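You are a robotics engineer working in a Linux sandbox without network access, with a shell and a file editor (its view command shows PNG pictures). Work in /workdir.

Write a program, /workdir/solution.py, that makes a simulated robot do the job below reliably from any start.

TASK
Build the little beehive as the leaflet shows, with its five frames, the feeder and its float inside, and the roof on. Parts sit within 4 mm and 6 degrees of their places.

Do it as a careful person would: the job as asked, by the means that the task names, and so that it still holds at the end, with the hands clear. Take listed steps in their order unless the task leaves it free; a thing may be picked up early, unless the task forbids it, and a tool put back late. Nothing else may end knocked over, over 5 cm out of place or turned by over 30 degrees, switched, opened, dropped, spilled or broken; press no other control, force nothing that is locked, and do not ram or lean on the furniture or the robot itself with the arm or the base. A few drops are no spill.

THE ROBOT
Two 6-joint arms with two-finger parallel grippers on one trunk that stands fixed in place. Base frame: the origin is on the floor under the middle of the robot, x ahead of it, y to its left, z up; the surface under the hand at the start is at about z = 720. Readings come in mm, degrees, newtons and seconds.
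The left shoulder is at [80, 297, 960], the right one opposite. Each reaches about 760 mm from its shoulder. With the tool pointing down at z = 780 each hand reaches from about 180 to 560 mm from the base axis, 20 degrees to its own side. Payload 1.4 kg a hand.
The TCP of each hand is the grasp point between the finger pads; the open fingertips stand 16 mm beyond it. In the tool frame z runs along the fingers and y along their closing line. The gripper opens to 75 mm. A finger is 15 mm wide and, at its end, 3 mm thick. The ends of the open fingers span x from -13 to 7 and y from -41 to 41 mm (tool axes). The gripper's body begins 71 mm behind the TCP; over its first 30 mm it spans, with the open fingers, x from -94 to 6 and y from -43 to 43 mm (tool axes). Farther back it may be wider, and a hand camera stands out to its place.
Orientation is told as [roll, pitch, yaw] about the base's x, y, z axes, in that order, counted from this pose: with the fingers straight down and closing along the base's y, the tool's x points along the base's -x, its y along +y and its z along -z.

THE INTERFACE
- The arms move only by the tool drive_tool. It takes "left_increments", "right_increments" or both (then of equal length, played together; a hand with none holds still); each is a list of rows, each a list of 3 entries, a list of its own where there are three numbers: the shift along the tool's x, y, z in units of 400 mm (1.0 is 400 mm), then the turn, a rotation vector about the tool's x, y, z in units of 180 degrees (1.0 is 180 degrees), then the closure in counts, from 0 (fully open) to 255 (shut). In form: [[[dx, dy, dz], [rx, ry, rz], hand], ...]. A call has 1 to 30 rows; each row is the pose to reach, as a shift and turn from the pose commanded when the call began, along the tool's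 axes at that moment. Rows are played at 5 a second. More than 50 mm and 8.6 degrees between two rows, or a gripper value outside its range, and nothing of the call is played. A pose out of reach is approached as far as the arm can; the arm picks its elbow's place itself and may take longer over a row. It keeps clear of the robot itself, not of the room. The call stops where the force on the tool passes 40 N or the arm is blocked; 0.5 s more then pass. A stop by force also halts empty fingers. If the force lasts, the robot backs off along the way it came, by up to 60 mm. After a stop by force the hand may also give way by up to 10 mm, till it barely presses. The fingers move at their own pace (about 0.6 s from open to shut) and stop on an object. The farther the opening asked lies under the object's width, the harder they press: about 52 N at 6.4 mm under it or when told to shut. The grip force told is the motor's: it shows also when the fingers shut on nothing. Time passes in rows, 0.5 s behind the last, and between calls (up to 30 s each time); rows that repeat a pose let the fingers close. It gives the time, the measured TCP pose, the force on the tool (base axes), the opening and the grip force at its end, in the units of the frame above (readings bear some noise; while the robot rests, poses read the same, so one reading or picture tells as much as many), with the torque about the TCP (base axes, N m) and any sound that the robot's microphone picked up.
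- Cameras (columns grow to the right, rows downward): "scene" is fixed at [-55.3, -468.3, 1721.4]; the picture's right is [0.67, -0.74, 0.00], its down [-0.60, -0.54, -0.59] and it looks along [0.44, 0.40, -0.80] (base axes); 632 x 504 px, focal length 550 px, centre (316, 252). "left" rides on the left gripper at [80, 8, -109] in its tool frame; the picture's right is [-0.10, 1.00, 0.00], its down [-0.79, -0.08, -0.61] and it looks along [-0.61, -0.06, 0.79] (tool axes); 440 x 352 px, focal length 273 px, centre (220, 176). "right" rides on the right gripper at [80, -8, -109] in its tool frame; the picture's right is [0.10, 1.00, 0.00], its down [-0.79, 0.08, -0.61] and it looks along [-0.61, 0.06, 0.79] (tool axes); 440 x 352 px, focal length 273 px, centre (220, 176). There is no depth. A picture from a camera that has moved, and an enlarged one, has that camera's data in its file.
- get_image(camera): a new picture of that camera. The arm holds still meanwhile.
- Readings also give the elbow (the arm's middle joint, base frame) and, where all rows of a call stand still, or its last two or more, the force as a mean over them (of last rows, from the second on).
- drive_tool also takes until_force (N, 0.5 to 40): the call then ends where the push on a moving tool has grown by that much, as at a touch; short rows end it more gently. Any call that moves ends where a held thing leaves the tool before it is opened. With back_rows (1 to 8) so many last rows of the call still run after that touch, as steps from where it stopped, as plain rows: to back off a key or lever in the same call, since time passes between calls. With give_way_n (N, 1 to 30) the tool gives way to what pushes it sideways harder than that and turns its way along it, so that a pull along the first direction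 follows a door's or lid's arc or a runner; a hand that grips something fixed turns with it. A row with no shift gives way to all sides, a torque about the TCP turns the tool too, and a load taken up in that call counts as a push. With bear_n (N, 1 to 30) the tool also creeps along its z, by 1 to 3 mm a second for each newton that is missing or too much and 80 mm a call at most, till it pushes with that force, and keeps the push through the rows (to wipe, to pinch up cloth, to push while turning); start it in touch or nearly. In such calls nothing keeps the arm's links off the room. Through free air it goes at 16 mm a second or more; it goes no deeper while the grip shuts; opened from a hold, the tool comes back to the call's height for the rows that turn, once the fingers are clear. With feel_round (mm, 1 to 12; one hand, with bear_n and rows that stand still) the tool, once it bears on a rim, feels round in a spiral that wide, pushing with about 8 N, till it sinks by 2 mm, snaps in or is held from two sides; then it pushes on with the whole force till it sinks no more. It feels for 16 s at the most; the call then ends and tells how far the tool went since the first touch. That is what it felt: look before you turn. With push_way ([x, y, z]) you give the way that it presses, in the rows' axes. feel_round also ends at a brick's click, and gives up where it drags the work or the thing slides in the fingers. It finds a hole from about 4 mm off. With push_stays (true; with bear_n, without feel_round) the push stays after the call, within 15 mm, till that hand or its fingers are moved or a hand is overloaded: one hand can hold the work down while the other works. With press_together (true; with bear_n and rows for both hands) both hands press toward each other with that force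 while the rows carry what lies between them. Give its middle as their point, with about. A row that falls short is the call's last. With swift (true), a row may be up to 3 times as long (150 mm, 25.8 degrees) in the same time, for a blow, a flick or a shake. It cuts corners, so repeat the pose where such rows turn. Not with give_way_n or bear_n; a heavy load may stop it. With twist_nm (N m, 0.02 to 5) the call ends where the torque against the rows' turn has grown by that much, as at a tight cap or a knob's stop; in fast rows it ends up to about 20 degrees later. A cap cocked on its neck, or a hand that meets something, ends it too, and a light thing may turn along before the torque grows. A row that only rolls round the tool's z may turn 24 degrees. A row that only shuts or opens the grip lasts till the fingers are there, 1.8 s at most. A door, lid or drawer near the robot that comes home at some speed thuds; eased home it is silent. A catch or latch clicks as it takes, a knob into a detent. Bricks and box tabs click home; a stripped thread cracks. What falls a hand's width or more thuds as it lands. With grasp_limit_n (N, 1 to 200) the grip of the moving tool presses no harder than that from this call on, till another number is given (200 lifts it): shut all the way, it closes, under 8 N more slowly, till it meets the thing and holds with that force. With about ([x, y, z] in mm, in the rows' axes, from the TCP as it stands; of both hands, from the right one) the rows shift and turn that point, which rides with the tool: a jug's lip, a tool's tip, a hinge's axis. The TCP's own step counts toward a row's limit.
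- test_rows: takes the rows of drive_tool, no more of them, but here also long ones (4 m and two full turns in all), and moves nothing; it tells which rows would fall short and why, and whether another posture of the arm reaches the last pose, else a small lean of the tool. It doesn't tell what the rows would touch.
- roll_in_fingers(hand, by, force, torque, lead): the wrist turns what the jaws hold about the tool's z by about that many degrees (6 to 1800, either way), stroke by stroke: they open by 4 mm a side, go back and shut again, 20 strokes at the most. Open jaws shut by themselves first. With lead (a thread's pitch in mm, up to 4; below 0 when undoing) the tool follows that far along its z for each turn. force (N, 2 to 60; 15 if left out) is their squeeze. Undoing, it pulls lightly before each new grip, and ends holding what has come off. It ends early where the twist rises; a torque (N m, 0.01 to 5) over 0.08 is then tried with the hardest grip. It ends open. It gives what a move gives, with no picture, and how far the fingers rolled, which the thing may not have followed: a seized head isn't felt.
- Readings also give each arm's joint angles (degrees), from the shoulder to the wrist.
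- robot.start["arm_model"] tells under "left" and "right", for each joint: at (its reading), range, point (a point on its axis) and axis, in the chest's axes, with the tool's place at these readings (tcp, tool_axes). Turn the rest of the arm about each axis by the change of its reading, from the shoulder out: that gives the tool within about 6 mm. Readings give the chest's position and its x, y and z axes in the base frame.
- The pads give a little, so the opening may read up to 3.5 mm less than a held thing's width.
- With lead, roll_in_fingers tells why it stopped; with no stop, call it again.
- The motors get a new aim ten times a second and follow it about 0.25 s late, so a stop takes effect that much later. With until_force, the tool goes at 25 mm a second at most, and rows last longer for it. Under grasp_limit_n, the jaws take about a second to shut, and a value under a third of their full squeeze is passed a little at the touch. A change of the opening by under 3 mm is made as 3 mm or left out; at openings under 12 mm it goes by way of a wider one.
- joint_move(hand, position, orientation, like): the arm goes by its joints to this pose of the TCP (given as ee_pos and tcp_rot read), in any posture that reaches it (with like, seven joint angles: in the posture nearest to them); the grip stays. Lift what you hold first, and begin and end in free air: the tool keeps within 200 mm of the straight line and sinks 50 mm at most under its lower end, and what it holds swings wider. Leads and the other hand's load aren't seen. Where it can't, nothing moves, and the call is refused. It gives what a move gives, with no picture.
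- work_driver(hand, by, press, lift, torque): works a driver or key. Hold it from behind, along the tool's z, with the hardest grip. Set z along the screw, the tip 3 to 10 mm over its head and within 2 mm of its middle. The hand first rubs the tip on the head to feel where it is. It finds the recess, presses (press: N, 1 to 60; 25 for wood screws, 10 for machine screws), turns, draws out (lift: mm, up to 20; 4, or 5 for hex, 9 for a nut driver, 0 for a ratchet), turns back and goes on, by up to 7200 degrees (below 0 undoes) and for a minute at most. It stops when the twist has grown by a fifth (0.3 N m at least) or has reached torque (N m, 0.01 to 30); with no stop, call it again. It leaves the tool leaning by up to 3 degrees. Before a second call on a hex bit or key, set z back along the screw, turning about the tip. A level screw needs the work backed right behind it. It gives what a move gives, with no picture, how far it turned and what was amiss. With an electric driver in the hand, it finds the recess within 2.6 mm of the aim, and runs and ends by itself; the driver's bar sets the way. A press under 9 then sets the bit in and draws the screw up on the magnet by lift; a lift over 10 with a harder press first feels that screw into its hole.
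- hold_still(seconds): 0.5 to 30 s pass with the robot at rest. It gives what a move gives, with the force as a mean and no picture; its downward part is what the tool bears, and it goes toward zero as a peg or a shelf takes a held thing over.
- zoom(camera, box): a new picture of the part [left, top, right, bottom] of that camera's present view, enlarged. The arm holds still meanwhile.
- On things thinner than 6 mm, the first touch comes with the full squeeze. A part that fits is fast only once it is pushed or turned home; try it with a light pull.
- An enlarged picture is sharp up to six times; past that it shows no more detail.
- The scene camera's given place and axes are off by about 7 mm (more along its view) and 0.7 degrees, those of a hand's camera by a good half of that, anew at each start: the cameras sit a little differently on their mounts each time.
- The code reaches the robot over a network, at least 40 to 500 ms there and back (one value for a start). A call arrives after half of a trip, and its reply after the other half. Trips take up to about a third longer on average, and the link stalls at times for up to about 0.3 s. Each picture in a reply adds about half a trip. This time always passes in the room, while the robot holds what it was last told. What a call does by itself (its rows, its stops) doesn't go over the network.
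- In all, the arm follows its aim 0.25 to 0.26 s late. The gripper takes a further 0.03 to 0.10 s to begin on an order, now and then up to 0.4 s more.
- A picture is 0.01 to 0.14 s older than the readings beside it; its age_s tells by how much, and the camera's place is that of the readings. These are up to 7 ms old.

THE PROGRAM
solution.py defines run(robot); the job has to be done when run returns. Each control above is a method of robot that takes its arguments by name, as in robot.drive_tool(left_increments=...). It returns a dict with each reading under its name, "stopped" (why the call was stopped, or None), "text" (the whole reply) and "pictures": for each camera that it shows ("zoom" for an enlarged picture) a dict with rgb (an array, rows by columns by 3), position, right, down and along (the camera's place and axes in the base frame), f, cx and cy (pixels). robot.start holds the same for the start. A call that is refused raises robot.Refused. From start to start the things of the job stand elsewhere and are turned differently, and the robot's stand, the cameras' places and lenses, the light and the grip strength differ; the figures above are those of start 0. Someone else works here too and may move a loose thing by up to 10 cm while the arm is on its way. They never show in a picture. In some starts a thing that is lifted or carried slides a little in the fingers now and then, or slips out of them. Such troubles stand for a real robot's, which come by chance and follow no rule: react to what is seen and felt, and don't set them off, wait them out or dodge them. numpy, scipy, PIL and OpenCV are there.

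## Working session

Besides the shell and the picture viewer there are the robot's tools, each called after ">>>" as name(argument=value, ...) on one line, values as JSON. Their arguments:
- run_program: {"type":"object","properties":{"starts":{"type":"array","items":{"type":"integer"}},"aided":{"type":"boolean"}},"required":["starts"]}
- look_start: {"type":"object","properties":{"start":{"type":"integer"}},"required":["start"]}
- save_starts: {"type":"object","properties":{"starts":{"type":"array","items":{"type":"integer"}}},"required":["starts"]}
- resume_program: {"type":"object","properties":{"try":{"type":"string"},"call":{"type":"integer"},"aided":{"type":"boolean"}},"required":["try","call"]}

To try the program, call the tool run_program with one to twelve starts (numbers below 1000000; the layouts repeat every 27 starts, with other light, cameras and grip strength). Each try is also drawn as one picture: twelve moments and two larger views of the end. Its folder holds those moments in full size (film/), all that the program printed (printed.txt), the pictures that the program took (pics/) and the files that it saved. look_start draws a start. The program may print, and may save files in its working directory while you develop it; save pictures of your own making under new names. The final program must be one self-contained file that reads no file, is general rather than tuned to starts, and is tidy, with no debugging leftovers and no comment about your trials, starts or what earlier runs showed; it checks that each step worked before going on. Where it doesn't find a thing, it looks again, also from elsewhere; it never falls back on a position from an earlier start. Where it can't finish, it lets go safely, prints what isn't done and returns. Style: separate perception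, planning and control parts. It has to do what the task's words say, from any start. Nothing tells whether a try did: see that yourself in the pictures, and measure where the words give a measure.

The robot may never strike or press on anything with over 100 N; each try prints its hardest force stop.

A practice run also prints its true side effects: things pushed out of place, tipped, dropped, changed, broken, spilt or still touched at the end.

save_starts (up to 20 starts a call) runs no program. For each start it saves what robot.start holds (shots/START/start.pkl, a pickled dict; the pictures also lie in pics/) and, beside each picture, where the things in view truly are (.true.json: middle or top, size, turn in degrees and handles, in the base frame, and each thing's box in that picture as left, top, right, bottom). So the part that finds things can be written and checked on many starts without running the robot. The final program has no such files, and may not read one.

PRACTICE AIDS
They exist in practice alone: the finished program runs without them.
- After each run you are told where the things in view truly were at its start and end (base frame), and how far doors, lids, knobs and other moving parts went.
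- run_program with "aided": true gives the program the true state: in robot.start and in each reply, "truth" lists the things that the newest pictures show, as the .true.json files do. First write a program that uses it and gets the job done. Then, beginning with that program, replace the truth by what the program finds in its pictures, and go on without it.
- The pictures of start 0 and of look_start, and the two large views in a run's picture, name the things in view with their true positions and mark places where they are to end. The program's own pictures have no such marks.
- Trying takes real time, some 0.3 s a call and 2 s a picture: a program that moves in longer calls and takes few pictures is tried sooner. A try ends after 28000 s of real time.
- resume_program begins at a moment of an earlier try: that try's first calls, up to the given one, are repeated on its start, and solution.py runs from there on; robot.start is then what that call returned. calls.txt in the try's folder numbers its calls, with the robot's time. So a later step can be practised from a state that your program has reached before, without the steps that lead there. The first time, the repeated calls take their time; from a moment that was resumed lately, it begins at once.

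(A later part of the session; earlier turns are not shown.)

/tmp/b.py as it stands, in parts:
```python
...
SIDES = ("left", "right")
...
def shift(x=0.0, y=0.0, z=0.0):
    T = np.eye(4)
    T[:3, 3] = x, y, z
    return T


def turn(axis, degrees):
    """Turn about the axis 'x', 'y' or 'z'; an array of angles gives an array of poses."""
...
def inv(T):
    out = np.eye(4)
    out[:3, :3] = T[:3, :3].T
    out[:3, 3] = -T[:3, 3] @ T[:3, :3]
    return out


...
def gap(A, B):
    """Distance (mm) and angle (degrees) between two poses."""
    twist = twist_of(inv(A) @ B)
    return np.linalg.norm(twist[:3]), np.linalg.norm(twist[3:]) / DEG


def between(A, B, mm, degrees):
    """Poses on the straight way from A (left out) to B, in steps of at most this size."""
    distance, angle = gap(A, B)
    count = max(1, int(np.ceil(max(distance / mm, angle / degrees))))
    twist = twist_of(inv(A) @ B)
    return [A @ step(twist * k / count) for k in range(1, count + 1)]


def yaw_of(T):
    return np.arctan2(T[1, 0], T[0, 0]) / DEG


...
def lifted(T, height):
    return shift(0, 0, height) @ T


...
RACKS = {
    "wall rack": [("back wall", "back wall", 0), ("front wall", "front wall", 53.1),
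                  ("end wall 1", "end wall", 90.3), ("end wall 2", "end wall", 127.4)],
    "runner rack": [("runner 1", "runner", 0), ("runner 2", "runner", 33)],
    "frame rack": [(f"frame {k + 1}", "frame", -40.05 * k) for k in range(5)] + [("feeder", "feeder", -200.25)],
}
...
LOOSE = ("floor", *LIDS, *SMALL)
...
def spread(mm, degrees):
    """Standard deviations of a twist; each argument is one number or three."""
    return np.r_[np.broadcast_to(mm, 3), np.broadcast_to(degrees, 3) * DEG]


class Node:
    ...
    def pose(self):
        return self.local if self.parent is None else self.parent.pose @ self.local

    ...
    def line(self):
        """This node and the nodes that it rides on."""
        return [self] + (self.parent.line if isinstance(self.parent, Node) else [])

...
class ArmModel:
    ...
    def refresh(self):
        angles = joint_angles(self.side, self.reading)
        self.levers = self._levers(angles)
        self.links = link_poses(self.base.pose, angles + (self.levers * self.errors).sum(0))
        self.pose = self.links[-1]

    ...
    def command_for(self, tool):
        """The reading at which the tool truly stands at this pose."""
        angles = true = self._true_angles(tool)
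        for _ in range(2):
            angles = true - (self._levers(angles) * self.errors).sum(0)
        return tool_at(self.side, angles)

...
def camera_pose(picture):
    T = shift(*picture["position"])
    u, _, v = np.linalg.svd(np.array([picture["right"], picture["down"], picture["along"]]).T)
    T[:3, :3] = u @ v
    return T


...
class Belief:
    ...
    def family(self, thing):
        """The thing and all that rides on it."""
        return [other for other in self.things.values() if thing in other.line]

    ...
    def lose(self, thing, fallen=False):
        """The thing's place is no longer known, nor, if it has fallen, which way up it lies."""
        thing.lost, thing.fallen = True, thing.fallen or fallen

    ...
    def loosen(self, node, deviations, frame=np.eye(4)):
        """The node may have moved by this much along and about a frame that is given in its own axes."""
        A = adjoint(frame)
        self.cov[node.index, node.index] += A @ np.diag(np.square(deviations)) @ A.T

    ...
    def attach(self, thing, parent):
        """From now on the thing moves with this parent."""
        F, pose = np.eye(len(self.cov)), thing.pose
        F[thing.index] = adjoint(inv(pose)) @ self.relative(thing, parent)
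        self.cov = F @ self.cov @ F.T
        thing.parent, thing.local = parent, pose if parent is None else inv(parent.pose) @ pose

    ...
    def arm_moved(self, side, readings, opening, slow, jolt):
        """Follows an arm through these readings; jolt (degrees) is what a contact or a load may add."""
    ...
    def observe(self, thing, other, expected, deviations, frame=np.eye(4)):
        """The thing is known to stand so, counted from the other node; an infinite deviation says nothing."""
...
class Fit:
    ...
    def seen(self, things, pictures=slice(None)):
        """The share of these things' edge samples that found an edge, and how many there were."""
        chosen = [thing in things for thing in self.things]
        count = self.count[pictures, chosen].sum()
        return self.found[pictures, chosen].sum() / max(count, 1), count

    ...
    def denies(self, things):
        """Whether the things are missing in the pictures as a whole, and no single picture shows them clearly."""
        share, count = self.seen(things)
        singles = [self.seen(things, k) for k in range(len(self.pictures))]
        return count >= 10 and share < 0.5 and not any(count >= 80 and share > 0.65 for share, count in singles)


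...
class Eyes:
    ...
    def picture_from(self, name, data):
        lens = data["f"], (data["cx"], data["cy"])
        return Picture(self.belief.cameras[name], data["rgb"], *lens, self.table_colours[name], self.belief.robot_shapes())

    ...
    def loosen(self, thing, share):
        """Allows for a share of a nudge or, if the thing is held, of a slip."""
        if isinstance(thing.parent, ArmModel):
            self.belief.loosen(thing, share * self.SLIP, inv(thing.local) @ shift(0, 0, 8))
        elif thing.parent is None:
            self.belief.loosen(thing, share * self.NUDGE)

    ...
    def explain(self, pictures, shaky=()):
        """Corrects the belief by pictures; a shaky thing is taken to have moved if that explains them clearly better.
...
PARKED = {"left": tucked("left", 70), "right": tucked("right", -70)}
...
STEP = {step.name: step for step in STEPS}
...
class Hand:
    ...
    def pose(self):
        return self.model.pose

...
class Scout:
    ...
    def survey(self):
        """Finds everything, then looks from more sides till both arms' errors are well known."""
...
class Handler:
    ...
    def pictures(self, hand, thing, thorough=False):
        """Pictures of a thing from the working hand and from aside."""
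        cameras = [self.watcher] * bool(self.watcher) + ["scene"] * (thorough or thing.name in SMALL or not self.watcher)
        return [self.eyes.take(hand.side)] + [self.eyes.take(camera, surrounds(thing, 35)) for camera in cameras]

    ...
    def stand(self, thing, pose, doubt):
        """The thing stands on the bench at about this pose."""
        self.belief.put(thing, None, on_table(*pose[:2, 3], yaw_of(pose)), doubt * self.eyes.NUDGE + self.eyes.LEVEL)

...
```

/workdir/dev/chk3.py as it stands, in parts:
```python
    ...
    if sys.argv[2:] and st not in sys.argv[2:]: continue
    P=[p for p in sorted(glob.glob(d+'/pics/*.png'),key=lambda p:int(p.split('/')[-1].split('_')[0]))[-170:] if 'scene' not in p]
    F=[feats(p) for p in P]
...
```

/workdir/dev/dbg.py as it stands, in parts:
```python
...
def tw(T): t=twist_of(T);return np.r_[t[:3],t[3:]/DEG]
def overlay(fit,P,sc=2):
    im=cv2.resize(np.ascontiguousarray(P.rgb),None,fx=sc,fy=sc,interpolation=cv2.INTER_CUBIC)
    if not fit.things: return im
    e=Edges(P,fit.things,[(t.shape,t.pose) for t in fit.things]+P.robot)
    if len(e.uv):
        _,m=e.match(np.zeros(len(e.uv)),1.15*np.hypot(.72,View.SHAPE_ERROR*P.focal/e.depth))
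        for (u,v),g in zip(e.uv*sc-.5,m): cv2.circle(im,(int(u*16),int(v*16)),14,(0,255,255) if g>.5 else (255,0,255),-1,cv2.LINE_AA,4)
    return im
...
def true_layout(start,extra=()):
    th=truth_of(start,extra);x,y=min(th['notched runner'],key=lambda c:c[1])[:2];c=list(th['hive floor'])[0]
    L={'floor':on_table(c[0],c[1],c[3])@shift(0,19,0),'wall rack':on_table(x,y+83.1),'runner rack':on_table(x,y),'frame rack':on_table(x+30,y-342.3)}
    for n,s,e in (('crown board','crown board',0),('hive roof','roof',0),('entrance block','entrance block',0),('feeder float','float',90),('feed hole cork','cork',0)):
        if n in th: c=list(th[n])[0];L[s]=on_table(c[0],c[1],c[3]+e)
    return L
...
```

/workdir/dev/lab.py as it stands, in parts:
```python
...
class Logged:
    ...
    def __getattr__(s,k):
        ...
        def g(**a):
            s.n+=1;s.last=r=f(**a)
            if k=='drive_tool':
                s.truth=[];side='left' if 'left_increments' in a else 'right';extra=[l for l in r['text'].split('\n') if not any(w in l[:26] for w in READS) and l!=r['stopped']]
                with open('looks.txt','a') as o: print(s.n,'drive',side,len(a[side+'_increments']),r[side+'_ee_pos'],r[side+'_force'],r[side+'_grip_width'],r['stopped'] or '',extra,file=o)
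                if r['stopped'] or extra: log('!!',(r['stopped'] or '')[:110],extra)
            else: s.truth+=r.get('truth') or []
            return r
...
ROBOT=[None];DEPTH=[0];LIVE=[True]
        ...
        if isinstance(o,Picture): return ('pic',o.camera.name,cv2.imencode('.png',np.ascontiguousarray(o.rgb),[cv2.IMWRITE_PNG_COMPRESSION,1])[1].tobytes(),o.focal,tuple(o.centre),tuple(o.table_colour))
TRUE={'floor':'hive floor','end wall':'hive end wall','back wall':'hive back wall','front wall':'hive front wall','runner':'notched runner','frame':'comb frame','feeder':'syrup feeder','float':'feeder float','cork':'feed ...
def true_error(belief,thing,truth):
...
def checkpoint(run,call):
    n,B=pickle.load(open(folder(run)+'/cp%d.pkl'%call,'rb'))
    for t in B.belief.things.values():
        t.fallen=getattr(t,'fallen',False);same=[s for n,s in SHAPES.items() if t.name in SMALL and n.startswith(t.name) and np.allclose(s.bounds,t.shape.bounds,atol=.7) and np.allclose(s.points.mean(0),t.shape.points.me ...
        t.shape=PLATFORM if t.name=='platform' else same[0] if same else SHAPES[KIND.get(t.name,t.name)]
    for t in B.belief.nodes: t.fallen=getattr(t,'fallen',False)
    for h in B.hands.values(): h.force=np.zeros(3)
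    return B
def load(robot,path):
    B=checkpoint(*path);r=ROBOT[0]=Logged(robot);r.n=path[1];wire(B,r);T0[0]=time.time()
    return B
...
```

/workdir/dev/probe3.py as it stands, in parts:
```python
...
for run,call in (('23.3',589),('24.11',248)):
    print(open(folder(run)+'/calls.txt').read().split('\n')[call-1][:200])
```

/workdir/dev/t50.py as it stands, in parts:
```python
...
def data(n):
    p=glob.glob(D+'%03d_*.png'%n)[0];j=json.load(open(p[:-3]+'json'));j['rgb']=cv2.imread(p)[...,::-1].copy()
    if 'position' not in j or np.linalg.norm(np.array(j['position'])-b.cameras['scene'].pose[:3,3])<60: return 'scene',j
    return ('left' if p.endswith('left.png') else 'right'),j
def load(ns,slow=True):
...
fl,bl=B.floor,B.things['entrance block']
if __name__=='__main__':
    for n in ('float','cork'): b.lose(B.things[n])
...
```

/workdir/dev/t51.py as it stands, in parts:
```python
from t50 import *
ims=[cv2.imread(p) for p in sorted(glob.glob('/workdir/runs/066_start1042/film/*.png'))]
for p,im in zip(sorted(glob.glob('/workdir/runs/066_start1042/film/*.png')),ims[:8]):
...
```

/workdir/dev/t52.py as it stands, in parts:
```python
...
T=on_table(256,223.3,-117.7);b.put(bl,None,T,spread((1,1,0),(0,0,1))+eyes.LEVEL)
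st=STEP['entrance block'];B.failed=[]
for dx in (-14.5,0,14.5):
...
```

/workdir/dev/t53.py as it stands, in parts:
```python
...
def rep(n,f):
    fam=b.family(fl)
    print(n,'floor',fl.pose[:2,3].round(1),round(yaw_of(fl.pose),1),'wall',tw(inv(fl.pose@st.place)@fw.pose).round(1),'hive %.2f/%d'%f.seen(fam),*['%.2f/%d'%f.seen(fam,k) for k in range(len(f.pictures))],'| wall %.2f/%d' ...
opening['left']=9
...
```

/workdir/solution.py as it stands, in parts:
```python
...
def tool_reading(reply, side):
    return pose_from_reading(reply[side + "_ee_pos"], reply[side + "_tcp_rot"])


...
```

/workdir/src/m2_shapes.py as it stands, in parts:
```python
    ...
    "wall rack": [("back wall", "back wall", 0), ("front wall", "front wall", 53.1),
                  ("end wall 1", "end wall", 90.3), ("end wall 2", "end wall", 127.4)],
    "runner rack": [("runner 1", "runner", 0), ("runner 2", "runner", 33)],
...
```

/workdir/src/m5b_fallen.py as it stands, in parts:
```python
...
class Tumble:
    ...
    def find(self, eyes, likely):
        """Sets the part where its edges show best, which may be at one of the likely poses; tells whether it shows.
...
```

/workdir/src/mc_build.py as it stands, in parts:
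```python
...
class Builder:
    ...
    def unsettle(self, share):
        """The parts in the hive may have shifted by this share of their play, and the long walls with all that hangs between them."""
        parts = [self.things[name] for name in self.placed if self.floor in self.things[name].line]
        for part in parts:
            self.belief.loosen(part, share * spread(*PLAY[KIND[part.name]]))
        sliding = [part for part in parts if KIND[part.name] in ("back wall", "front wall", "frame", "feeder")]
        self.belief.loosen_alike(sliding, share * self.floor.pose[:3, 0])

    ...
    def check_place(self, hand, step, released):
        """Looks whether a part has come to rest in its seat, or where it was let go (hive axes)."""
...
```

```bash
cd /workdir/dev; export OMP_NUM_THREADS=1; cat > t55.py <<'E'
"scripted replay of 066.1042 from the start, through the program's own perception calls"
from lab import *
import json
LIVE[0]=False;R=ROBOT[0]=type('R',(),{'n':0})
B=checkpoint('67.1042',0);b=B.belief;eyes=B.eyes;H=B.handler;T=B.things;fl=B.floor;D='/workdir/runs/066_start1042/'
calls=[l.split()[-1] for l in open(D+'calls.txt')]
files=sorted(glob.glob(D+'pics/*.png'),key=lambda p:int(os.path.basename(p).split('_')[0]))[3:]
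PIC=dict(zip([i for i,c in enumerate(calls,1) if c!='drive_tool'],files));ORDERED=sorted(PIC)
opening={'left':75.,'right':75.};slow=[False]
def meta(n):
    j=json.load(open(PIC[n][:-3]+'json'));p=PIC[n]
    if 'position' not in j or np.linalg.norm(np.array(j['position'])-b.cameras['scene'].pose[:3,3])<60: return 'scene',j
    return ('left' if p.endswith('left.png') else 'right'),j
def go(c,j,jolt=0.):
    r=camera_pose(j)@inv(b.arms[c].mount);d=gap(r,b.arms[c].reading)[0]
    if d>.15: b.arm_moved(c,[r],opening[c],d<60,jolt)
def nxt(k=1,jolt=0.):
    ns=[n for n in ORDERED if n>R.n][:k];R.n=ns[-1];ms=[meta(n) for n in ns]
    for c,j in ms:
        if c!='scene': go(c,j,jolt)
    return [eyes.picture_from(c,{**eyes.lenses[c],**j,'rgb':cv2.imread(PIC[n])[...,::-1].copy()}) for n,(c,j) in zip(ns,ms)]
def take(name,around=None):
    p=nxt()[0];assert p.camera is b.cameras[name],(R.n,name,p.camera.name);return p
eyes.take=take
def park(side): 
    if gap(b.arms[side].pose,PARKED[side])[0]>30: b.arm_moved(side,[b.arms[side].command_for(PARKED[side])],opening[side],False,0.)
B.scout.park=park
def turn_to(side,*a,**k): return meta(min(n for n in ORDERED if n>R.n))[0]==side
B.scout.turn_to=turn_to
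L=b.arms['left']
def rep(tag,f,thing=None,goal=None):
    fam=b.family(fl);w=np.linalg.eigvalsh(b.cov)
    print(R.n,tag,'floor',fl.pose[:2,3].round(1),round(yaw_of(fl.pose),1),'hive %.2f/%d'%f.seen(fam),*['%.2f'%f.seen(fam,k)[0] for k in range(len(f.pictures))],
          *([] if thing is None else ['| %s %.2f/%d'%(thing.name,*f.seen([thing]))]),*([] if goal is None else [min((tw(inv(fl.pose@goal@s)@thing.pose).round(1) for s in turn('z',(0,180))),key=lambda t:abs(t[3:]).sum())]),'eig %.1e'%w.min(),flush=True)
def sight(thing):
    root=thing.line[-1]
    if root.name in LOOSE: eyes.loosen(root,.25)
    f=eyes.explain(nxt(),[root] if root.name in LOOSE else []);rep('sight',f,thing)
def slide(looks,drags):
    opening['left']=45;sight(fl)
    for _ in range(looks): rep('reach',eyes.explain(nxt()))
    grasp=inv(fl.pose)@L.pose;j=meta(min(n for n in ORDERED if n>R.n))[1];end=camera_pose(j)@inv(L.mount)
    for r in between(L.reading,lifted(end,-37),10,5): b.arm_moved('left',[r],22,True,.05)
    H.stand(fl,L.pose@inv(grasp),.6);B.unsettle(1.);sight(fl);rep('again',eyes.explain([LAST[0]]))  if 0 else None
def part(name,reaches,hovers,looks,k=2,stop=False):
    st=STEP[name];t=T[name];B.unsettle(.4);opening['left']=st.grips.opening;sight(t)
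    for _ in range(reaches): rep('reach',eyes.explain(nxt()),t)
    g=min(range(len(st.grips.held)),key=lambda g:sum(np.array(gap(t.pose@st.grips.held[g],L.pose))*(1,2)));held=st.grips.held[g];print('grip',g,tw(inv(t.pose@held)@L.pose).round(1))
    opening['left']=st.grips.width-.8;b.arm_moved('left',[L.reading],opening['left'],True,.05);b.attach(t,L);pads=held@shift(0,0,10)
    b.loosen(t,spread(np.array([.7,1.5,.7]),np.array([1,.7,1])),pads);b.observe(t,L,inv(held),spread((np.inf,.3,np.inf),(.4,np.inf,.3)),pads)
    rep('held',eyes.explain(nxt(1,.1),[t]),t);print('in hand',tw(inv(held)@inv(t.local)).round(1))
    if stop: return
    def look(u,k):
        eyes.loosen(t,u);eyes.loosen(fl,u);f=eyes.explain(nxt(k,.1*(u==.1)),[t,fl]);rep('look',f,t,st.entry);return f
    for _ in range(hovers):
        f=look(.25,3)
        if f.denies(b.family(fl)): b.lose(fl);print('seek',eyes.find(f.pictures[0],fl),fl.pose[:2,3])
    for u in looks: look(u,k)
    b.attach(t,fl);spin=min(st.spins,key=lambda s:gap(fl.pose@st.place@s,t.pose)[1]);B.placed[name]=st.place@spin;opening['left']+=10
    H.pictures=lambda *a,**k:nxt(3,.1);B.check_place(B.hands['left'],st,t.local)
if __name__=='__main__':
    B.scout.survey();print('survey ends at',R.n);assert R.n==67
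    slide(2,7)
    part('end wall 1',1,1,[0,0,0,0,.1,0,0,0,.1]);part('end wall 2',1,1,[0,0,0,.1,0,.1]);part('back wall',1,2,[0,0,0,.1,0,0,.1])
    slide(2,24);part('front wall',1,1,[0,0,0,.1,0,0,0,.1])
    del eyes.take,B.scout.park,B.scout.turn_to,H.pictures;pickle.dump(B,open('/tmp/b290.pkl','wb'))
    eyes.take=take
    st=STEP['entrance block'];t=T[st.name];part(st.name,2,1,[],stop=True)
    for u in (.25,0,0,0,0,0,.1,0,0):
        eyes.loosen(t,u);eyes.loosen(fl,u);rep('look',eyes.explain(nxt(3,.1*(u==.1)),[t,fl]),t,st.entry)
E
timeout 570 python3 t55.py 2>&1 | cut -c1-200
```

```text
19 front 62.9 23.0
50 moved cork 1 0.21/24 -> 0.92/24
53 front 71.7 34.1
57 front 72.4 28.3
60 front 47.3 8.1
65 front 3.6 -17.2
65 moved floor 1 0.57/203 -> 0.86/203
survey ends at 67
70 sight floor [421.7  36. ] -94.9 hive 0.86/292 0.86 | floor 0.86/292 eig -5.4e-18
73 reach floor [421.7  35.9] -95.0 hive 0.83/285 0.83 eig -1.1e-16
75 reach floor [421.7  35.9] -95.0 hive 0.83/282 0.83 eig -1.8e-16
83 sight floor [396.7  48.4] -96.9 hive 0.86/279 0.86 | floor 0.86/279 eig -9.7e-17
87 sight floor [396.7  48.4] -96.9 hive 0.00/0 0.00 | end wall 1 0.68/65 eig -1.1e-16
90 reach floor [396.7  48.4] -96.9 hive 0.00/0 0.00 | end wall 1 0.59/52 eig -3.6e-17
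grip 7 [-0.5 -0.3 -0.5  0.1 -0.2  0.1]
93 held floor [396.7  48.4] -96.9 hive 0.00/0 0.00 | end wall 1 0.44/48 eig -1.8e-15
98 moved end wall 1 1 0.50/395 -> 0.75/374
in hand [-0.8 -0.  -0.5  0.  -0.4  0.1]
98 look floor [384.3  49.2] -98.3 hive 0.83/463 0.68 0.82 0.88 | end wall 1 0.75/374 [ -6.9   0.3 116.6   1.3   1.   -0.7] eig -8.5e-17
101 look floor [384.2  49.2] -98.4 hive 0.83/186 0.79 0.85 | end wall 1 0.81/222 [-18.1   2.2 117.3   0.7   0.4  -0.3] eig -3.6e-17
104 look floor [384.2  49.2] -98.4 hive 0.82/194 0.76 0.84 | end wall 1 0.80/215 [-18.2  -0.  118.    0.5  -0.   -0.6] eig -5.6e-18
107 look floor [384.2  49.1] -98.4 hive 0.81/229 0.69 0.83 | end wall 1 0.81/204 [ -0.3  -0.3 115.8   0.3  -0.3  -0.3] eig -1.7e-18
110 look floor [384.2  49.1] -98.4 hive 0.83/203 0.75 0.83 | end wall 1 0.80/200 [  0.2   2.2 118.1   0.4  -0.2  -0.3] eig -1.3e-16
113 look floor [384.5  49.1] -98.4 hive 0.79/226 0.60 0.83 | end wall 1 0.80/201 [  0.8   0.6 119.2   0.1  -0.1  -0.6] eig -3.0e-18
116 look floor [384.5  49.1] -98.4 hive 0.80/229 0.66 0.84 | end wall 1 0.80/202 [  0.5   1.  109.2  -0.1  -0.2  -0.6] eig -9.1e-17
119 look floor [384.4  48.8] -98.3 hive 0.70/320 0.51 0.84 | end wall 1 0.79/135 [ 0.8  0.2  3.7 -0.1  0.1 -0.2] eig -2.4e-17
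122 look floor [384.4  48.7] -98.3 hive 0.71/327 0.52 0.85 | end wall 1 0.81/133 [ 0.4  0.1  4.  -0.2  0.1 -0.3] eig -1.7e-18
125 look floor [384.4  48. ] -98.3 hive 0.82/320 0.83 0.82 | end wall 1 0.82/129 [-1.2  0.2  1.   0.2 -0.4 -0.8] eig -2.5e-18
129 choose end wall 1 0.82/342 0.78/335
129 placed 1.0 0.1 0.1 0.1 -0.0 0.1
134 sight floor [383.4  48.8] -98.0 hive 0.00/0 0.00 | end wall 2 0.50/74 eig -5.5e-18
137 reach floor [383.4  48.8] -98.0 hive 0.00/0 0.00 | end wall 2 0.49/73 eig -2.9e-17
grip 6 [ 1.  -0.5 -1.  -0.1  0.1  0.4]
140 held floor [383.4  48.8] -98.0 hive 0.00/0 0.00 | end wall 2 0.49/53 eig -1.5e-15
in hand [ 1.4 -0.  -0.7  0.  -0.4  0.1]
145 look floor [383.1  49.1] -97.8 hive 0.80/598 0.85 0.53 0.92 | end wall 2 0.60/374 [-10.2  -1.8 117.3   0.1  -1.3  -1.4] eig -1.6e-15
148 moved floor 1 0.66/265 -> 0.83/259
148 look floor [389.3  48.7] -97.7 hive 0.83/259 0.85 0.81 | end wall 2 0.67/189 [  0.1   0.2 119.9   0.2  -1.7  -0. ] eig -1.5e-15
151 look floor [389.8  48.8] -97.5 hive 0.82/263 0.84 0.81 | end wall 2 0.67/185 [  2.1  -0.  108.8   0.3  -1.9  -0.1] eig -1.3e-15
154 look floor [390.5  48.7] -97.2 hive 0.85/464 0.87 0.84 | end wall 2 0.76/125 [ 3.9  0.2  4.7  0.2 -1.6 -0.2] eig -1.6e-15
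157 look floor [391.1  48.9] -97.2 hive 0.85/476 0.87 0.84 | end wall 2 0.79/125 [ 1.9  0.   5.1  0.1 -0.9 -0.2] eig -1.6e-15
160 look floor [391.1  49. ] -97.2 hive 0.86/477 0.87 0.86 | end wall 2 0.80/125 [ 1.4  0.   4.1  0.1 -0.8 -0.2] eig -1.4e-15
163 look floor [391.2  49.1] -97.2 hive 0.85/491 0.85 0.85 | end wall 2 0.79/114 [ 2.2 -0.6  0.5 -0.  -1.1 -0.6] eig -1.5e-15
167 choose end wall 2 0.75/317 0.77/319
167 placed 1.3 -0.5 0.4 -0.0 -0.2 -0.3
172 sight floor [391.3  49.3] -97.2 hive 0.88/85 0.88 | back wall 0.79/128 eig -1.5e-15
175 reach floor [391.3  49.3] -97.2 hive 0.84/80 0.84 | back wall 0.83/97 eig -1.4e-15
grip 7 [ 1.5  0.2 -0.6 -0.1  0.1  0.4]
178 held floor [391.3  49.3] -97.2 hive 0.85/95 0.85 | back wall 0.69/93 eig -1.5e-15
in hand [ 1.9 -0.2 -0.8 -0.2  0.1  0.3]
183 look floor [383.2  49.3] -97.7 hive 0.84/469 0.71 0.86 0.90 | back wall 0.81/839 [ -1.1 -16.9 109.7  -0.    0.7  -0.6] eig -1.6e-15
188 look floor [383.1  49.3] -97.7 hive 0.83/458 0.63 0.87 0.91 | back wall 0.80/795 [  0.7 -11.  118.5  -1.3   0.1  -1. ] eig -1.5e-15
191 look floor [383.2  49.2] -97.7 hive 0.80/298 0.61 0.89 | back wall 0.78/507 [  3.1  -2.  121.    0.1  -0.3  -0.9] eig -1.3e-15
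194 look floor [383.2  49.2] -97.7 hive 0.84/286 0.71 0.89 | back wall 0.78/513 [  2.9  -1.  117.7   0.   -0.3  -0.6] eig -1.4e-15
197 look floor [383.2  49.2] -97.7 hive 0.84/297 0.72 0.89 | back wall 0.78/510 [  0.5  -0.4 117.5   0.4  -0.1  -0.2] eig -1.6e-15
200 look floor [383.1  49.1] -97.7 hive 0.85/325 0.77 0.89 | back wall 0.79/517 [  0.9   1.1 108.9   0.7  -0.2  -0.3] eig -1.4e-15
203 look floor [383.2  48.9] -97.6 hive 0.74/476 0.61 0.86 | back wall 0.81/497 [ 0.6  1.2  7.1  0.2 -0.1 -0.2] eig -1.5e-15
206 look floor [383.1  48.9] -97.6 hive 0.74/471 0.60 0.86 | back wall 0.84/484 [ 0.4  0.7  4.3  0.3 -0.1 -0.2] eig -1.4e-15
209 look floor [383.3  49.1] -97.8 hive 0.80/481 0.74 0.85 | back wall 0.86/480 [ 0.7  0.3  1.2  0.4 -0.2  0.1] eig -1.6e-15
213 choose back wall 0.86/839 0.87/841
213 placed 0.8 0.2 -0.0 -0.0 -0.1 0.0
217 sight floor [384.2  47.6] -97.8 hive 0.70/437 0.70 | floor 0.83/171 eig -1.4e-15
220 reach floor [384.5  47.5] -97.8 hive 0.71/419 0.71 eig -1.5e-15
222 reach floor [384.5  47.5] -97.8 hive 0.72/414 0.72 eig -1.4e-15
247 sight floor [409.   35.6] -178.5 hive 0.77/436 0.77 | floor 0.79/181 eig -1.3e-15
251 sight floor [408.9  35.5] -178.5 hive 0.00/0 0.00 | front wall 0.90/106 eig -1.6e-15
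254 reach floor [408.9  35.6] -178.5 hive 0.00/0 0.00 | front wall 0.77/94 eig -1.4e-15
grip 7 [ 0.6 -1.8  1.4 -0.1 -0.4  0.4]
257 held floor [408.9  35.6] -178.5 hive 0.00/0 0.00 | front wall 0.87/92 eig -1.6e-15
in hand [0.9 0.2 1.5 0.2 0.1 0.1]
262 look floor [407.5  39.8] -178.1 hive 0.86/1137 0.78 0.86 0.89 | front wall 0.84/777 [-11.9  -6.7 118.    1.    1.5  -1.7] eig -1.4e-15
265 look floor [407.5  39.9] -178.1 hive 0.83/484 0.80 0.86 | front wall 0.86/500 [ -2.8   1.8 116.7   0.2   0.6   0.1] eig -1.6e-15
268 look floor [407.5  39.9] -178.1 hive 0.84/469 0.79 0.87 | front wall 0.85/482 [  0.8   0.8 119.5  -0.1  -0.2   0.3] eig -1.7e-15
271 look floor [407.5  40. ] -178.1 hive 0.83/475 0.78 0.87 | front wall 0.85/483 [  1.1   0.6 119.6  -0.1  -0.3   0.3] eig -1.3e-15
274 look floor [407.6  40.1] -178.2 hive 0.84/524 0.81 0.86 | front wall 0.86/505 [ -0.2  -0.2 107.5  -0.2   0.2   0. ] eig -1.4e-15
277 look floor [407.9  40. ] -178.0 hive 0.72/613 0.55 0.85 | front wall 0.84/425 [ 3.9 -0.6  4.4 -0.5  0.   0.1] eig -1.5e-15
280 look floor [408.   40.1] -178.0 hive 0.74/610 0.61 0.85 | front wall 0.84/432 [ 3.6 -0.6  4.7 -0.5 -0.1 -0.1] eig -1.5e-15
283 look floor [408.   40.2] -178.0 hive 0.74/603 0.59 0.84 | front wall 0.84/427 [ 3.1 -0.4  3.4 -0.5 -0.1 -0.2] eig -1.6e-15
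286 look floor [408.2  40.5] -178.2 hive 0.81/609 0.72 0.87 | front wall 0.87/426 [ 1.3 -0.6  0.1 -0.4 -0.   0. ] eig -1.4e-15
290 choose front wall 0.85/713 0.85/713
290 placed 1.6 -0.5 0.0 0.0 -0.1 -0.1
293 sight floor [407.7  40.6] -178.1 hive 0.53/66 0.53 | entrance block 0.84/61 eig -1.4e-15
296 reach floor [407.7  40.6] -178.1 hive 0.55/21 0.55 | entrance block 0.76/72 eig -1.3e-15
298 reach floor [407.7  40.6] -178.1 hive 0.55/20 0.55 | entrance block 0.83/70 eig -1.3e-15
grip 4 [ 0.7 -0.2  3.   0.1  0.2  0.7]
301 held floor [407.7  40.5] -178.1 hive 0.60/56 0.60 | entrance block 0.90/44 eig -1.6e-15
in hand [1.1 0.3 2.2 0.2 0.4 0.1]
306 look floor [411.   41.2] -177.1 hive 0.80/853 0.72 0.84 0.75 | entrance block 0.78/48 [-9.7  3.7 22.2  0.3  0.5 -1.9] eig -1.4e-15
310 look floor [410.9  41.3] -177.1 hive 0.77/952 0.70 0.80 0.76 | entrance block 0.78/42 [-10.5  -3.8   7.    0.    1.2  -1.9] eig -1.4e-15
314 look floor [410.9  41.4] -177.1 hive 0.79/954 0.73 0.82 0.74 | entrance block 0.79/42 [-10.2  -4.6   7.5  -0.    0.5  -1.8] eig -1.3e-15
318 look floor [410.9  41.4] -177.1 hive 0.78/952 0.67 0.82 0.76 | entrance block 0.77/43 [-10.3  -4.9   7.9  -0.1   0.5  -1.8] eig -1.3e-15
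322 look floor [410.9  41.5] -177.1 hive 0.79/951 0.71 0.82 0.76 | entrance block 0.79/43 [-10.   -4.4   7.1   0.    0.6  -1.5] eig -1.3e-15
326 look floor [410.9  41.5] -177.0 hive 0.79/945 0.70 0.83 0.76 | entrance block 0.79/42 [-10.6  -3.7   8.4   0.    0.7  -1.3] eig -1.4e-15
330 look floor [410.7  41.6] -177.1 hive 0.78/959 0.61 0.83 0.78 | entrance block 0.77/46 [-10.4  -2.3   4.7  -0.9   1.5  -0.5] eig -1.5e-15
334 look floor [410.8  41.6] -177.1 hive 0.79/990 0.71 0.83 0.76 | entrance block 0.77/44 [-11.2  -5.4   8.   -0.6   0.6  -1.2] eig -1.3e-15
338 look floor [410.8  41.7] -177.0 hive 0.79/965 0.69 0.84 0.77 | entrance block 0.78/43 [-10.1  -5.1   7.8  -0.4   0.6  -1.2] eig -1.4e-15
```

```bash
cd /workdir/dev; export OMP_NUM_THREADS=1; cat > t56.py <<'E'
from t55 import *
G=checkpoint('67.1042',250).belief
def tool_err(bb,side,reading):
    a=bb.arms[side];old=a.reading;a.reading=reading;a.refresh();T=a.camera.pose;a.reading=old;a.refresh();return T
ex=eyes.explain
def explain(P,shaky=()):
    f=ex(P,shaky);c=[k for k in b.cameras if b.cameras[k] is P[0].camera][0]
    print(R.n,c,' '.join(f'{t.name}:{q/n:.2f}/{n:.0f}' for t,q,n in zip(f.things,f.found[0],f.count[0]) if n>15 and t.parent is None and t.name!='platform'),'| all %.2f'%f.seen(f.things)[0],'| floor',None if fl.lost else (fl.pose[:2,3].round(1),round(yaw_of(fl.pose),1)),flush=True)
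    cv2.imwrite('/tmp/s%03d.jpg'%R.n,overlay(f,P[0],1.5 if P[0].size[0]<500 else 1.0444)[...,::-1])
    return f
eyes.explain=explain
B.scout.survey()
for s in SIDES:
    print(s);print(b.arms[s].errors[:2].round(2));print(G.arms[s].errors[:2].round(2));print('base',tw(inv(G.arms[s].base.pose)@b.arms[s].base.pose).round(2),'cam',tw(inv(G.arms[s].camera.local)@b.arms[s].camera.local).round(2))
    print('sd',(np.sqrt(np.diag(b.cov))[b.arms[s].index]).reshape(4,6)[:2].round(2))
print('scene',tw(inv(G.cameras['scene'].pose)@b.cameras['scene'].pose).round(2))
for n in (*RACKS,'roof','crown board','entrance block','float'): print(n,tw(inv(G.things[n].pose)@T[n].pose).round(1))
print(true_layout(1042)['floor'][:2,3],yaw_of(true_layout(1042)['floor']))
E
timeout 570 python3 t56.py 2>&1 | cut -c1-230
```

```text
3 scene  | all 0.00 | floor None
5 right frame rack:0.90/60 | all 0.76 | floor None
7 left  | all 0.00 | floor None
9 left wall rack:0.91/51 | all 0.77 | floor None
11 right frame rack:0.92/57 | all 0.74 | floor None
13 left wall rack:0.89/28 | all 0.89 | floor None
15 right  | all 0.00 | floor None
17 left frame rack:0.60/21 | all 0.48 | floor None
19 front 62.9 23.0
19 left floor:0.83/221 | all 0.71 | floor (array([429. ,  38.8]), np.float64(-95.3))
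23 scene floor:0.30/33 | all 0.70 | floor (array([429.5,  38.8]), np.float64(-95.3))
25 right frame rack:0.92/22 roof:0.87/195 | all 0.86 | floor (array([428.8,  38.7]), np.float64(-95.3))
27 left wall rack:0.63/43 crown board:0.72/234 | all 0.68 | floor (array([427.5,  39.1]), np.float64(-95.2))
29 left wall rack:0.90/54 floor:0.88/83 | all 0.76 | floor (array([424.2,  36.7]), np.float64(-95.0))
31 left runner rack:0.85/75 floor:0.84/218 | all 0.82 | floor (array([423.4,  36.1]), np.float64(-95.0))
34 scene floor:0.34/36 roof:0.91/87 crown board:0.92/123 | all 0.80 | floor (array([423.4,  36. ]), np.float64(-95.0))
36 left wall rack:0.91/54 runner rack:0.82/49 floor:0.91/97 | all 0.80 | floor (array([423.3,  36. ]), np.float64(-95.0))
38 right frame rack:0.91/56 | all 0.75 | floor (array([423.4,  36.1]), np.float64(-95.0))
40 right frame rack:0.90/46 floor:0.50/63 float:0.90/37 | all 0.75 | floor (array([423. ,  36.6]), np.float64(-95.0))
42 left wall rack:0.91/34 crown board:0.72/245 | all 0.74 | floor (array([423. ,  36.6]), np.float64(-95.0))
44 right roof:0.76/219 | all 0.76 | floor (array([423.2,  36.6]), np.float64(-95.0))
46 left floor:0.81/215 float:0.00/17 | all 0.68 | floor (array([422.9,  36.5]), np.float64(-95.0))
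48 left wall rack:0.93/49 runner rack:0.77/31 floor:0.87/148 entrance block:0.91/37 cork:0.80/17 | all 0.78 | floor (array([422.6,  36.6]), np.float64(-95.0))
50 moved cork 1 0.21/24 -> 0.92/24
50 right wall rack:0.62/32 runner rack:0.89/26 frame rack:0.54/26 floor:0.57/204 entrance block:0.44/22 cork:0.92/24 | all 0.65 | floor (array([422.6,  35.8]), np.float64(-94.9))
53 front 71.7 34.1
53 left wall rack:0.92/21 runner rack:0.92/20 floor:0.85/237 entrance block:0.79/30 | all 0.80 | floor (array([422.5,  35.7]), np.float64(-95.0))
55 left wall rack:0.92/68 floor:0.85/123 crown board:0.82/74 entrance block:0.92/31 | all 0.79 | floor (array([422.4,  35.7]), np.float64(-95.0))
57 front 72.4 28.3
57 left frame rack:0.35/26 floor:0.86/234 roof:0.56/77 cork:0.42/18 | all 0.69 | floor (array([422.2,  35.8]), np.float64(-95.0))
60 front 47.3 8.1
60 right wall rack:0.84/32 runner rack:0.91/26 floor:0.74/243 crown board:0.59/21 entrance block:0.69/22 cork:0.38/17 | all 0.70 | floor (array([421.2,  35.2]), np.float64(-94.9))
63 right frame rack:0.92/66 floor:0.17/100 roof:0.89/85 | all 0.76 | floor (array([421.6,  35.3]), np.float64(-94.9))
65 front 3.6 -17.2
65 moved floor 1 0.57/203 -> 0.86/203
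65 right wall rack:0.92/29 runner rack:0.83/20 frame rack:0.80/39 floor:0.86/203 | all 0.81 | floor (array([410.9,  35.5]), np.float64(-96.6))
67 scene floor:0.84/27 roof:0.90/87 crown board:0.92/121 | all 0.83 | floor (array([411. ,  35.8]), np.float64(-96.6))
left
[[ 0.43  0.38 -0.21 -5.53  0.27 -1.18]
 [ 0.   -0.28 -0.23  1.97  1.43  0.85]]
[[ 0.18  0.63  0.06 -5.69  0.46 -1.26]
 [ 0.   -0.18 -0.34  1.11  0.4   1.44]]
base [ 7.39 -4.71 -0.17 -0.18  0.13  0.06] cam [-0.18 -0.53  0.9  -0.11  0.03 -0.08]
sd [[0.9  0.24 0.58 0.3  0.08 0.38]
 [0.   0.2  0.62 0.73 0.87 1.49]]
right
[[-1.09  0.07  2.55 -0.53  0.82 -3.12]
 [ 0.    0.33  0.34 -0.23  4.54  0.22]]
[[-0.56 -0.96  1.21  1.58  0.59 -3.57]
 [ 0.    1.    0.14  0.14  3.9   0.03]]
base [-4.45  2.95  3.33  0.11 -0.28 -0.13] cam [-1.12  0.52 -3.2   0.05  0.33 -0.31]
sd [[0.9  0.29 0.58 0.36 0.1  0.38]
 [0.   0.19 0.58 0.64 0.9  1.49]]
scene [1.34 4.81 1.14 0.24 0.02 0.54]
wall rack [ 6.4 -2.1 -0.  -0.1  0.1  0.3]
runner rack [ 6.6 -2.1 -0.1 -0.   0.   0.3]
frame rack [-3.  -2.1  0.  -0.1  0.  -0.3]
roof [ 6.1  2.3  0.  -0.   0.  -0.6]
crown board [ 3.2 -2.2  0.5 -0.1  0.   0.1]
entrance block [ 1.3 -7.8 -0.4 -0.  -0.   0.4]
float [ 0.2  3.6  0.1  0.  -0.  -0.4]
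[407.93  41.34] -95.0
```

```bash
cd /workdir; python3 - <<'E'
import cv2,numpy as np
ims=[cv2.resize(cv2.imread('/tmp/s%03d.jpg'%n),(660,528)) for n in (17,19,23,40,50,57)]
cv2.imwrite('v/a.png',np.vstack([np.hstack(ims[:3]),np.hstack(ims[3:])]))
E
ls shots | tr '\n' ' '; sed -n 1,60p dev/dbg.py; grep -n "class Standpoint" -A16 src/m5b_fallen.py
```

```text
0 1 10 11 12 13 14 15 16 17 18 19 2 20 21 22 23 24 25 3 4 5 6 7 8 9 "development helpers: overlays, truth"
import sys,pickle,glob,json
sys.path.insert(0,'/workdir/src');sys.path.insert(0,'/workdir/dev')
from m4_track import *
from sheet import sheet
np.set_printoptions(precision=2,suppress=True,linewidth=170)
def tw(T): t=twist_of(T);return np.r_[t[:3],t[3:]/DEG]
def overlay(fit,P,sc=2):
    im=cv2.resize(np.ascontiguousarray(P.rgb),None,fx=sc,fy=sc,interpolation=cv2.INTER_CUBIC)
    if not fit.things: return im
    e=Edges(P,fit.things,[(t.shape,t.pose) for t in fit.things]+P.robot)
    if len(e.uv):
        _,m=e.match(np.zeros(len(e.uv)),1.15*np.hypot(.72,View.SHAPE_ERROR*P.focal/e.depth))
        for (u,v),g in zip(e.uv*sc-.5,m): cv2.circle(im,(int(u*16),int(v*16)),14,(0,255,255) if g>.5 else (255,0,255),-1,cv2.LINE_AA,4)
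    return im
def truth_of(start,extra=()):
    th={}
    for t in [t for f in glob.glob(f'/workdir/shots/*/pics/*.true.json') if int(f.split('/')[3])%27==start%27 for t in json.load(open(f))['things']]+list(extra): th.setdefault(t['name'],set()).add((*t['centre'],t['yaw']))
    return th
def true_layout(start,extra=()):
    th=truth_of(start,extra);x,y=min(th['notched runner'],key=lambda c:c[1])[:2];c=list(th['hive floor'])[0]
    L={'floor':on_table(c[0],c[1],c[3])@shift(0,19,0),'wall rack':on_table(x,y+83.1),'runner rack':on_table(x,y),'frame rack':on_table(x+30,y-342.3)}
    for n,s,e in (('crown board','crown board',0),('hive roof','roof',0),('entrance block','entrance block',0),('feeder float','float',90),('feed hole cork','cork',0)):
        if n in th: c=list(th[n])[0];L[s]=on_table(c[0],c[1],c[3]+e)
    return L
def init_truth(b,start,extra=(),mm=1.,deg=1.):
    for n,T in true_layout(start,extra).items(): b.put(b.things[n],None,T,spread((mm,mm,.1),(.03,.03,deg)))
14:class Standpoint:
15-    """Where a camera stood for a picture, so that the picture can be used after the camera has moved on."""
16-
17-    def __init__(self, camera):
18-        self.name, self.pose = camera.name, camera.pose
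19-
20-    @staticmethod
21-    def jacobian(size):
22-        return np.zeros((6, size))
23-
24-
25-class Aspects:
26-    """What shows of a shape from each of many sides: samples of its faces with their area, and of its edges with their length."""
27-
28-    SAMPLES = 64
29-
30-    def __init__(self, shape):
```

View /workdir/v/a.png

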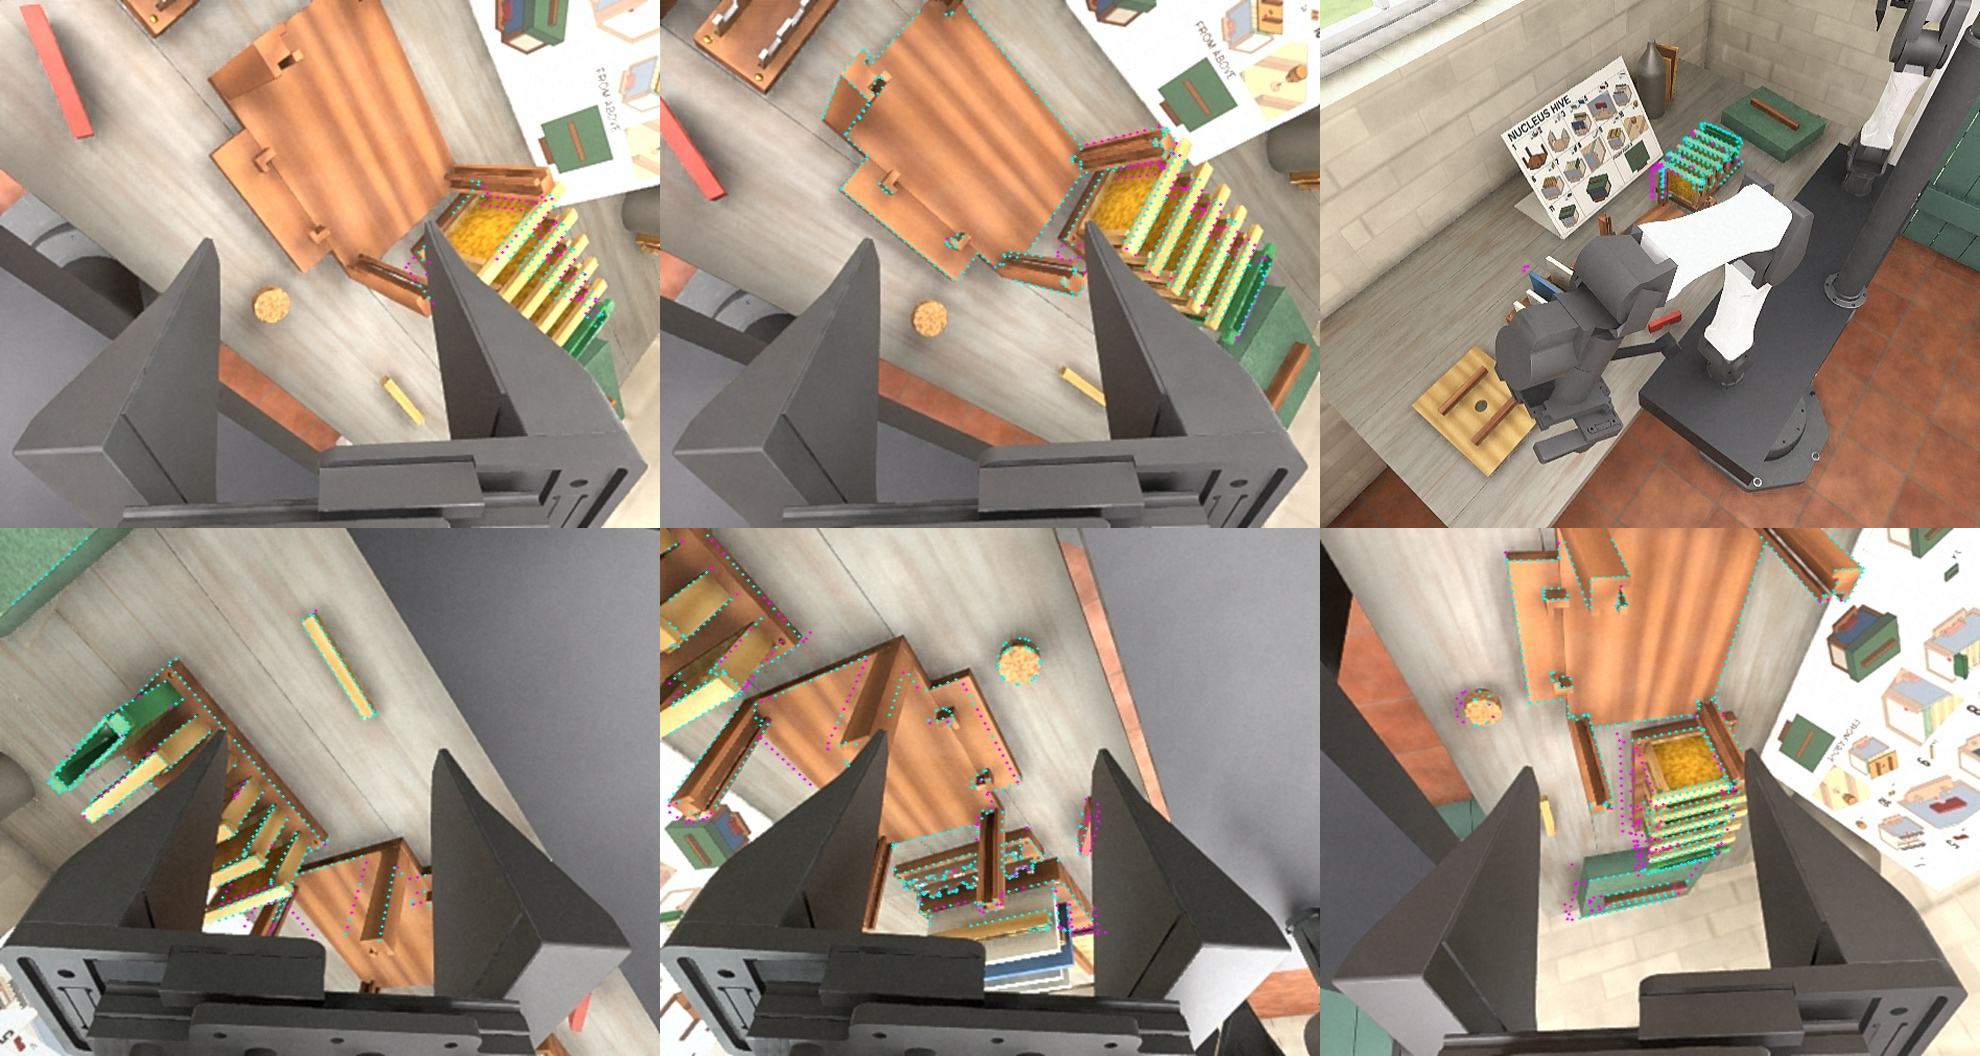

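```bash
cd /workdir; cd dev; export OMP_NUM_THREADS=1; python3 - <<'E'
from lab import *
for k in range(0,26,3):
    s=pickle.load(open(f'/workdir/shots/{k}/start.pkl','rb'))
    print(k,*[tw(inv(tool_reading(s,c))@camera_pose(s['pictures'][c])) for c in SIDES],s['pictures']['left']['f'])
E
cat ../runs/066_start1042/pics/004_scene.json ../runs/066_start1042/pics/000_scene.json; cat par.sh; head -20 ../src/m1_base.py; cat build.py
```

```text
0 [  79.65    7.69 -109.04  -28.37  -31.33   91.76] [  79.86   -7.74 -109.17  -30.56  -27.7    81.06] 273.4
3 [  80.07    8.26 -109.06  -28.44  -31.33   91.86] [  79.54   -8.03 -108.43  -30.6   -27.7    81.12] 273.4
6 [  80.04    8.26 -108.7   -28.37  -31.41   91.72] [  80.05   -7.68 -109.27  -30.5   -27.75   81.1 ] 273.4
9 [  79.98    7.92 -109.12  -28.44  -31.41   91.75] [  80.13   -7.88 -108.99  -30.6   -27.74   81.1 ] 273.4
12 [  79.86    7.67 -108.6   -28.5   -31.45   91.75] [  79.98   -7.93 -109.42  -30.6   -27.76   81.12] 273.4
15 [  79.89    8.07 -108.85  -28.47  -31.37   91.77] [  80.07   -7.73 -109.    -30.67  -27.71   81.1 ] 273.4
18 [  80.36    7.86 -108.55  -28.36  -31.29   91.81] [  79.96   -7.81 -109.24  -30.54  -27.68   81.23] 273.4
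21 [  80.39    8.15 -108.79  -28.46  -31.37   91.7 ] [  80.17   -7.82 -109.45  -30.55  -27.69   81.  ] 273.4
24 [  79.99    7.58 -108.83  -28.39  -31.38   91.86] [  80.06   -7.92 -109.4   -30.53  -27.73   81.24] 273.4
{"position": [-69.8, 703.2, 1720.0], "right": [-0.7996, -0.6006, 0.0], "down": [-0.4836, 0.6438, -0.593], "along": [0.3562, -0.4742, -0.8052], "f": 475.3, "cx": 316.0, "cy": 252.0, "age_s": 0.107}{"position": [-69.8, 703.2, 1720.0], "right": [-0.7996, -0.6006, 0.0], "down": [-0.4836, 0.6438, -0.593], "along": [0.3562, -0.4742, -0.8052], "f": 475.3, "cx": 316.0, "cy": 252.0, "age_s": 0.107}export OMP_NUM_THREADS=1 OPENBLAS_NUM_THREADS=1
timeout 550 python3 $1 "list($2)[::2]" > /tmp/a.txt 2>&1 &
timeout 550 python3 $1 "list($2)[1::2]" > /tmp/b.txt 2>&1; wait; cat /tmp/a.txt /tmp/b.txt
"""Builds the little beehive with two arms.

Parts of this file, in order: geometry, the kit's shapes, perception (belief, tracking, search),
planning, control, and the job itself. Units are mm, degrees (radians in twists) and seconds.
"""
import contextlib
import functools
import itertools

import cv2
import numpy as np
from scipy import linalg, sparse
from scipy.sparse import csgraph

# ======================================================================================
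# Geometry: poses are 4x4 matrices, twists are (shift, rotation vector)
# ======================================================================================

TABLE = 720.0
SIDES = ("left", "right")
"build.py [out]: joins the modules into one self-contained file"
import glob,re,sys,ast
out=sys.argv[1] if sys.argv[1:] else '/workdir/solution.py';parts=[]
for f in sorted(glob.glob('/workdir/src/m*.py')):
    L=[l for l in open(f).read().split('\n') if not re.match(r'from m\w+ import \*|\s+log\(',l)]
    parts.append('\n'.join(L).strip('\n'))
s='\n\n\n'.join(parts)+'\n';open(out,'w').write(s);tree=ast.parse(s)
defs={n.name for n in ast.walk(tree) if isinstance(n,(ast.FunctionDef,ast.ClassDef))}|{t.id for n in tree.body if isinstance(n,ast.Assign) for a in n.targets for t in ast.walk(a) if isinstance(t,ast.Name)}
print(s.count('\n'),'lines; unused:',[d for d in defs if len(re.findall(r'\b%s\b'%d,s))<2 and not d.startswith('__') and d!='run'],'; long:',sum(len(l)>150 for l in s.split('\n')), '; log/tw:',re.findall(r'[^.\w](?:log|tw)\(',s))
```

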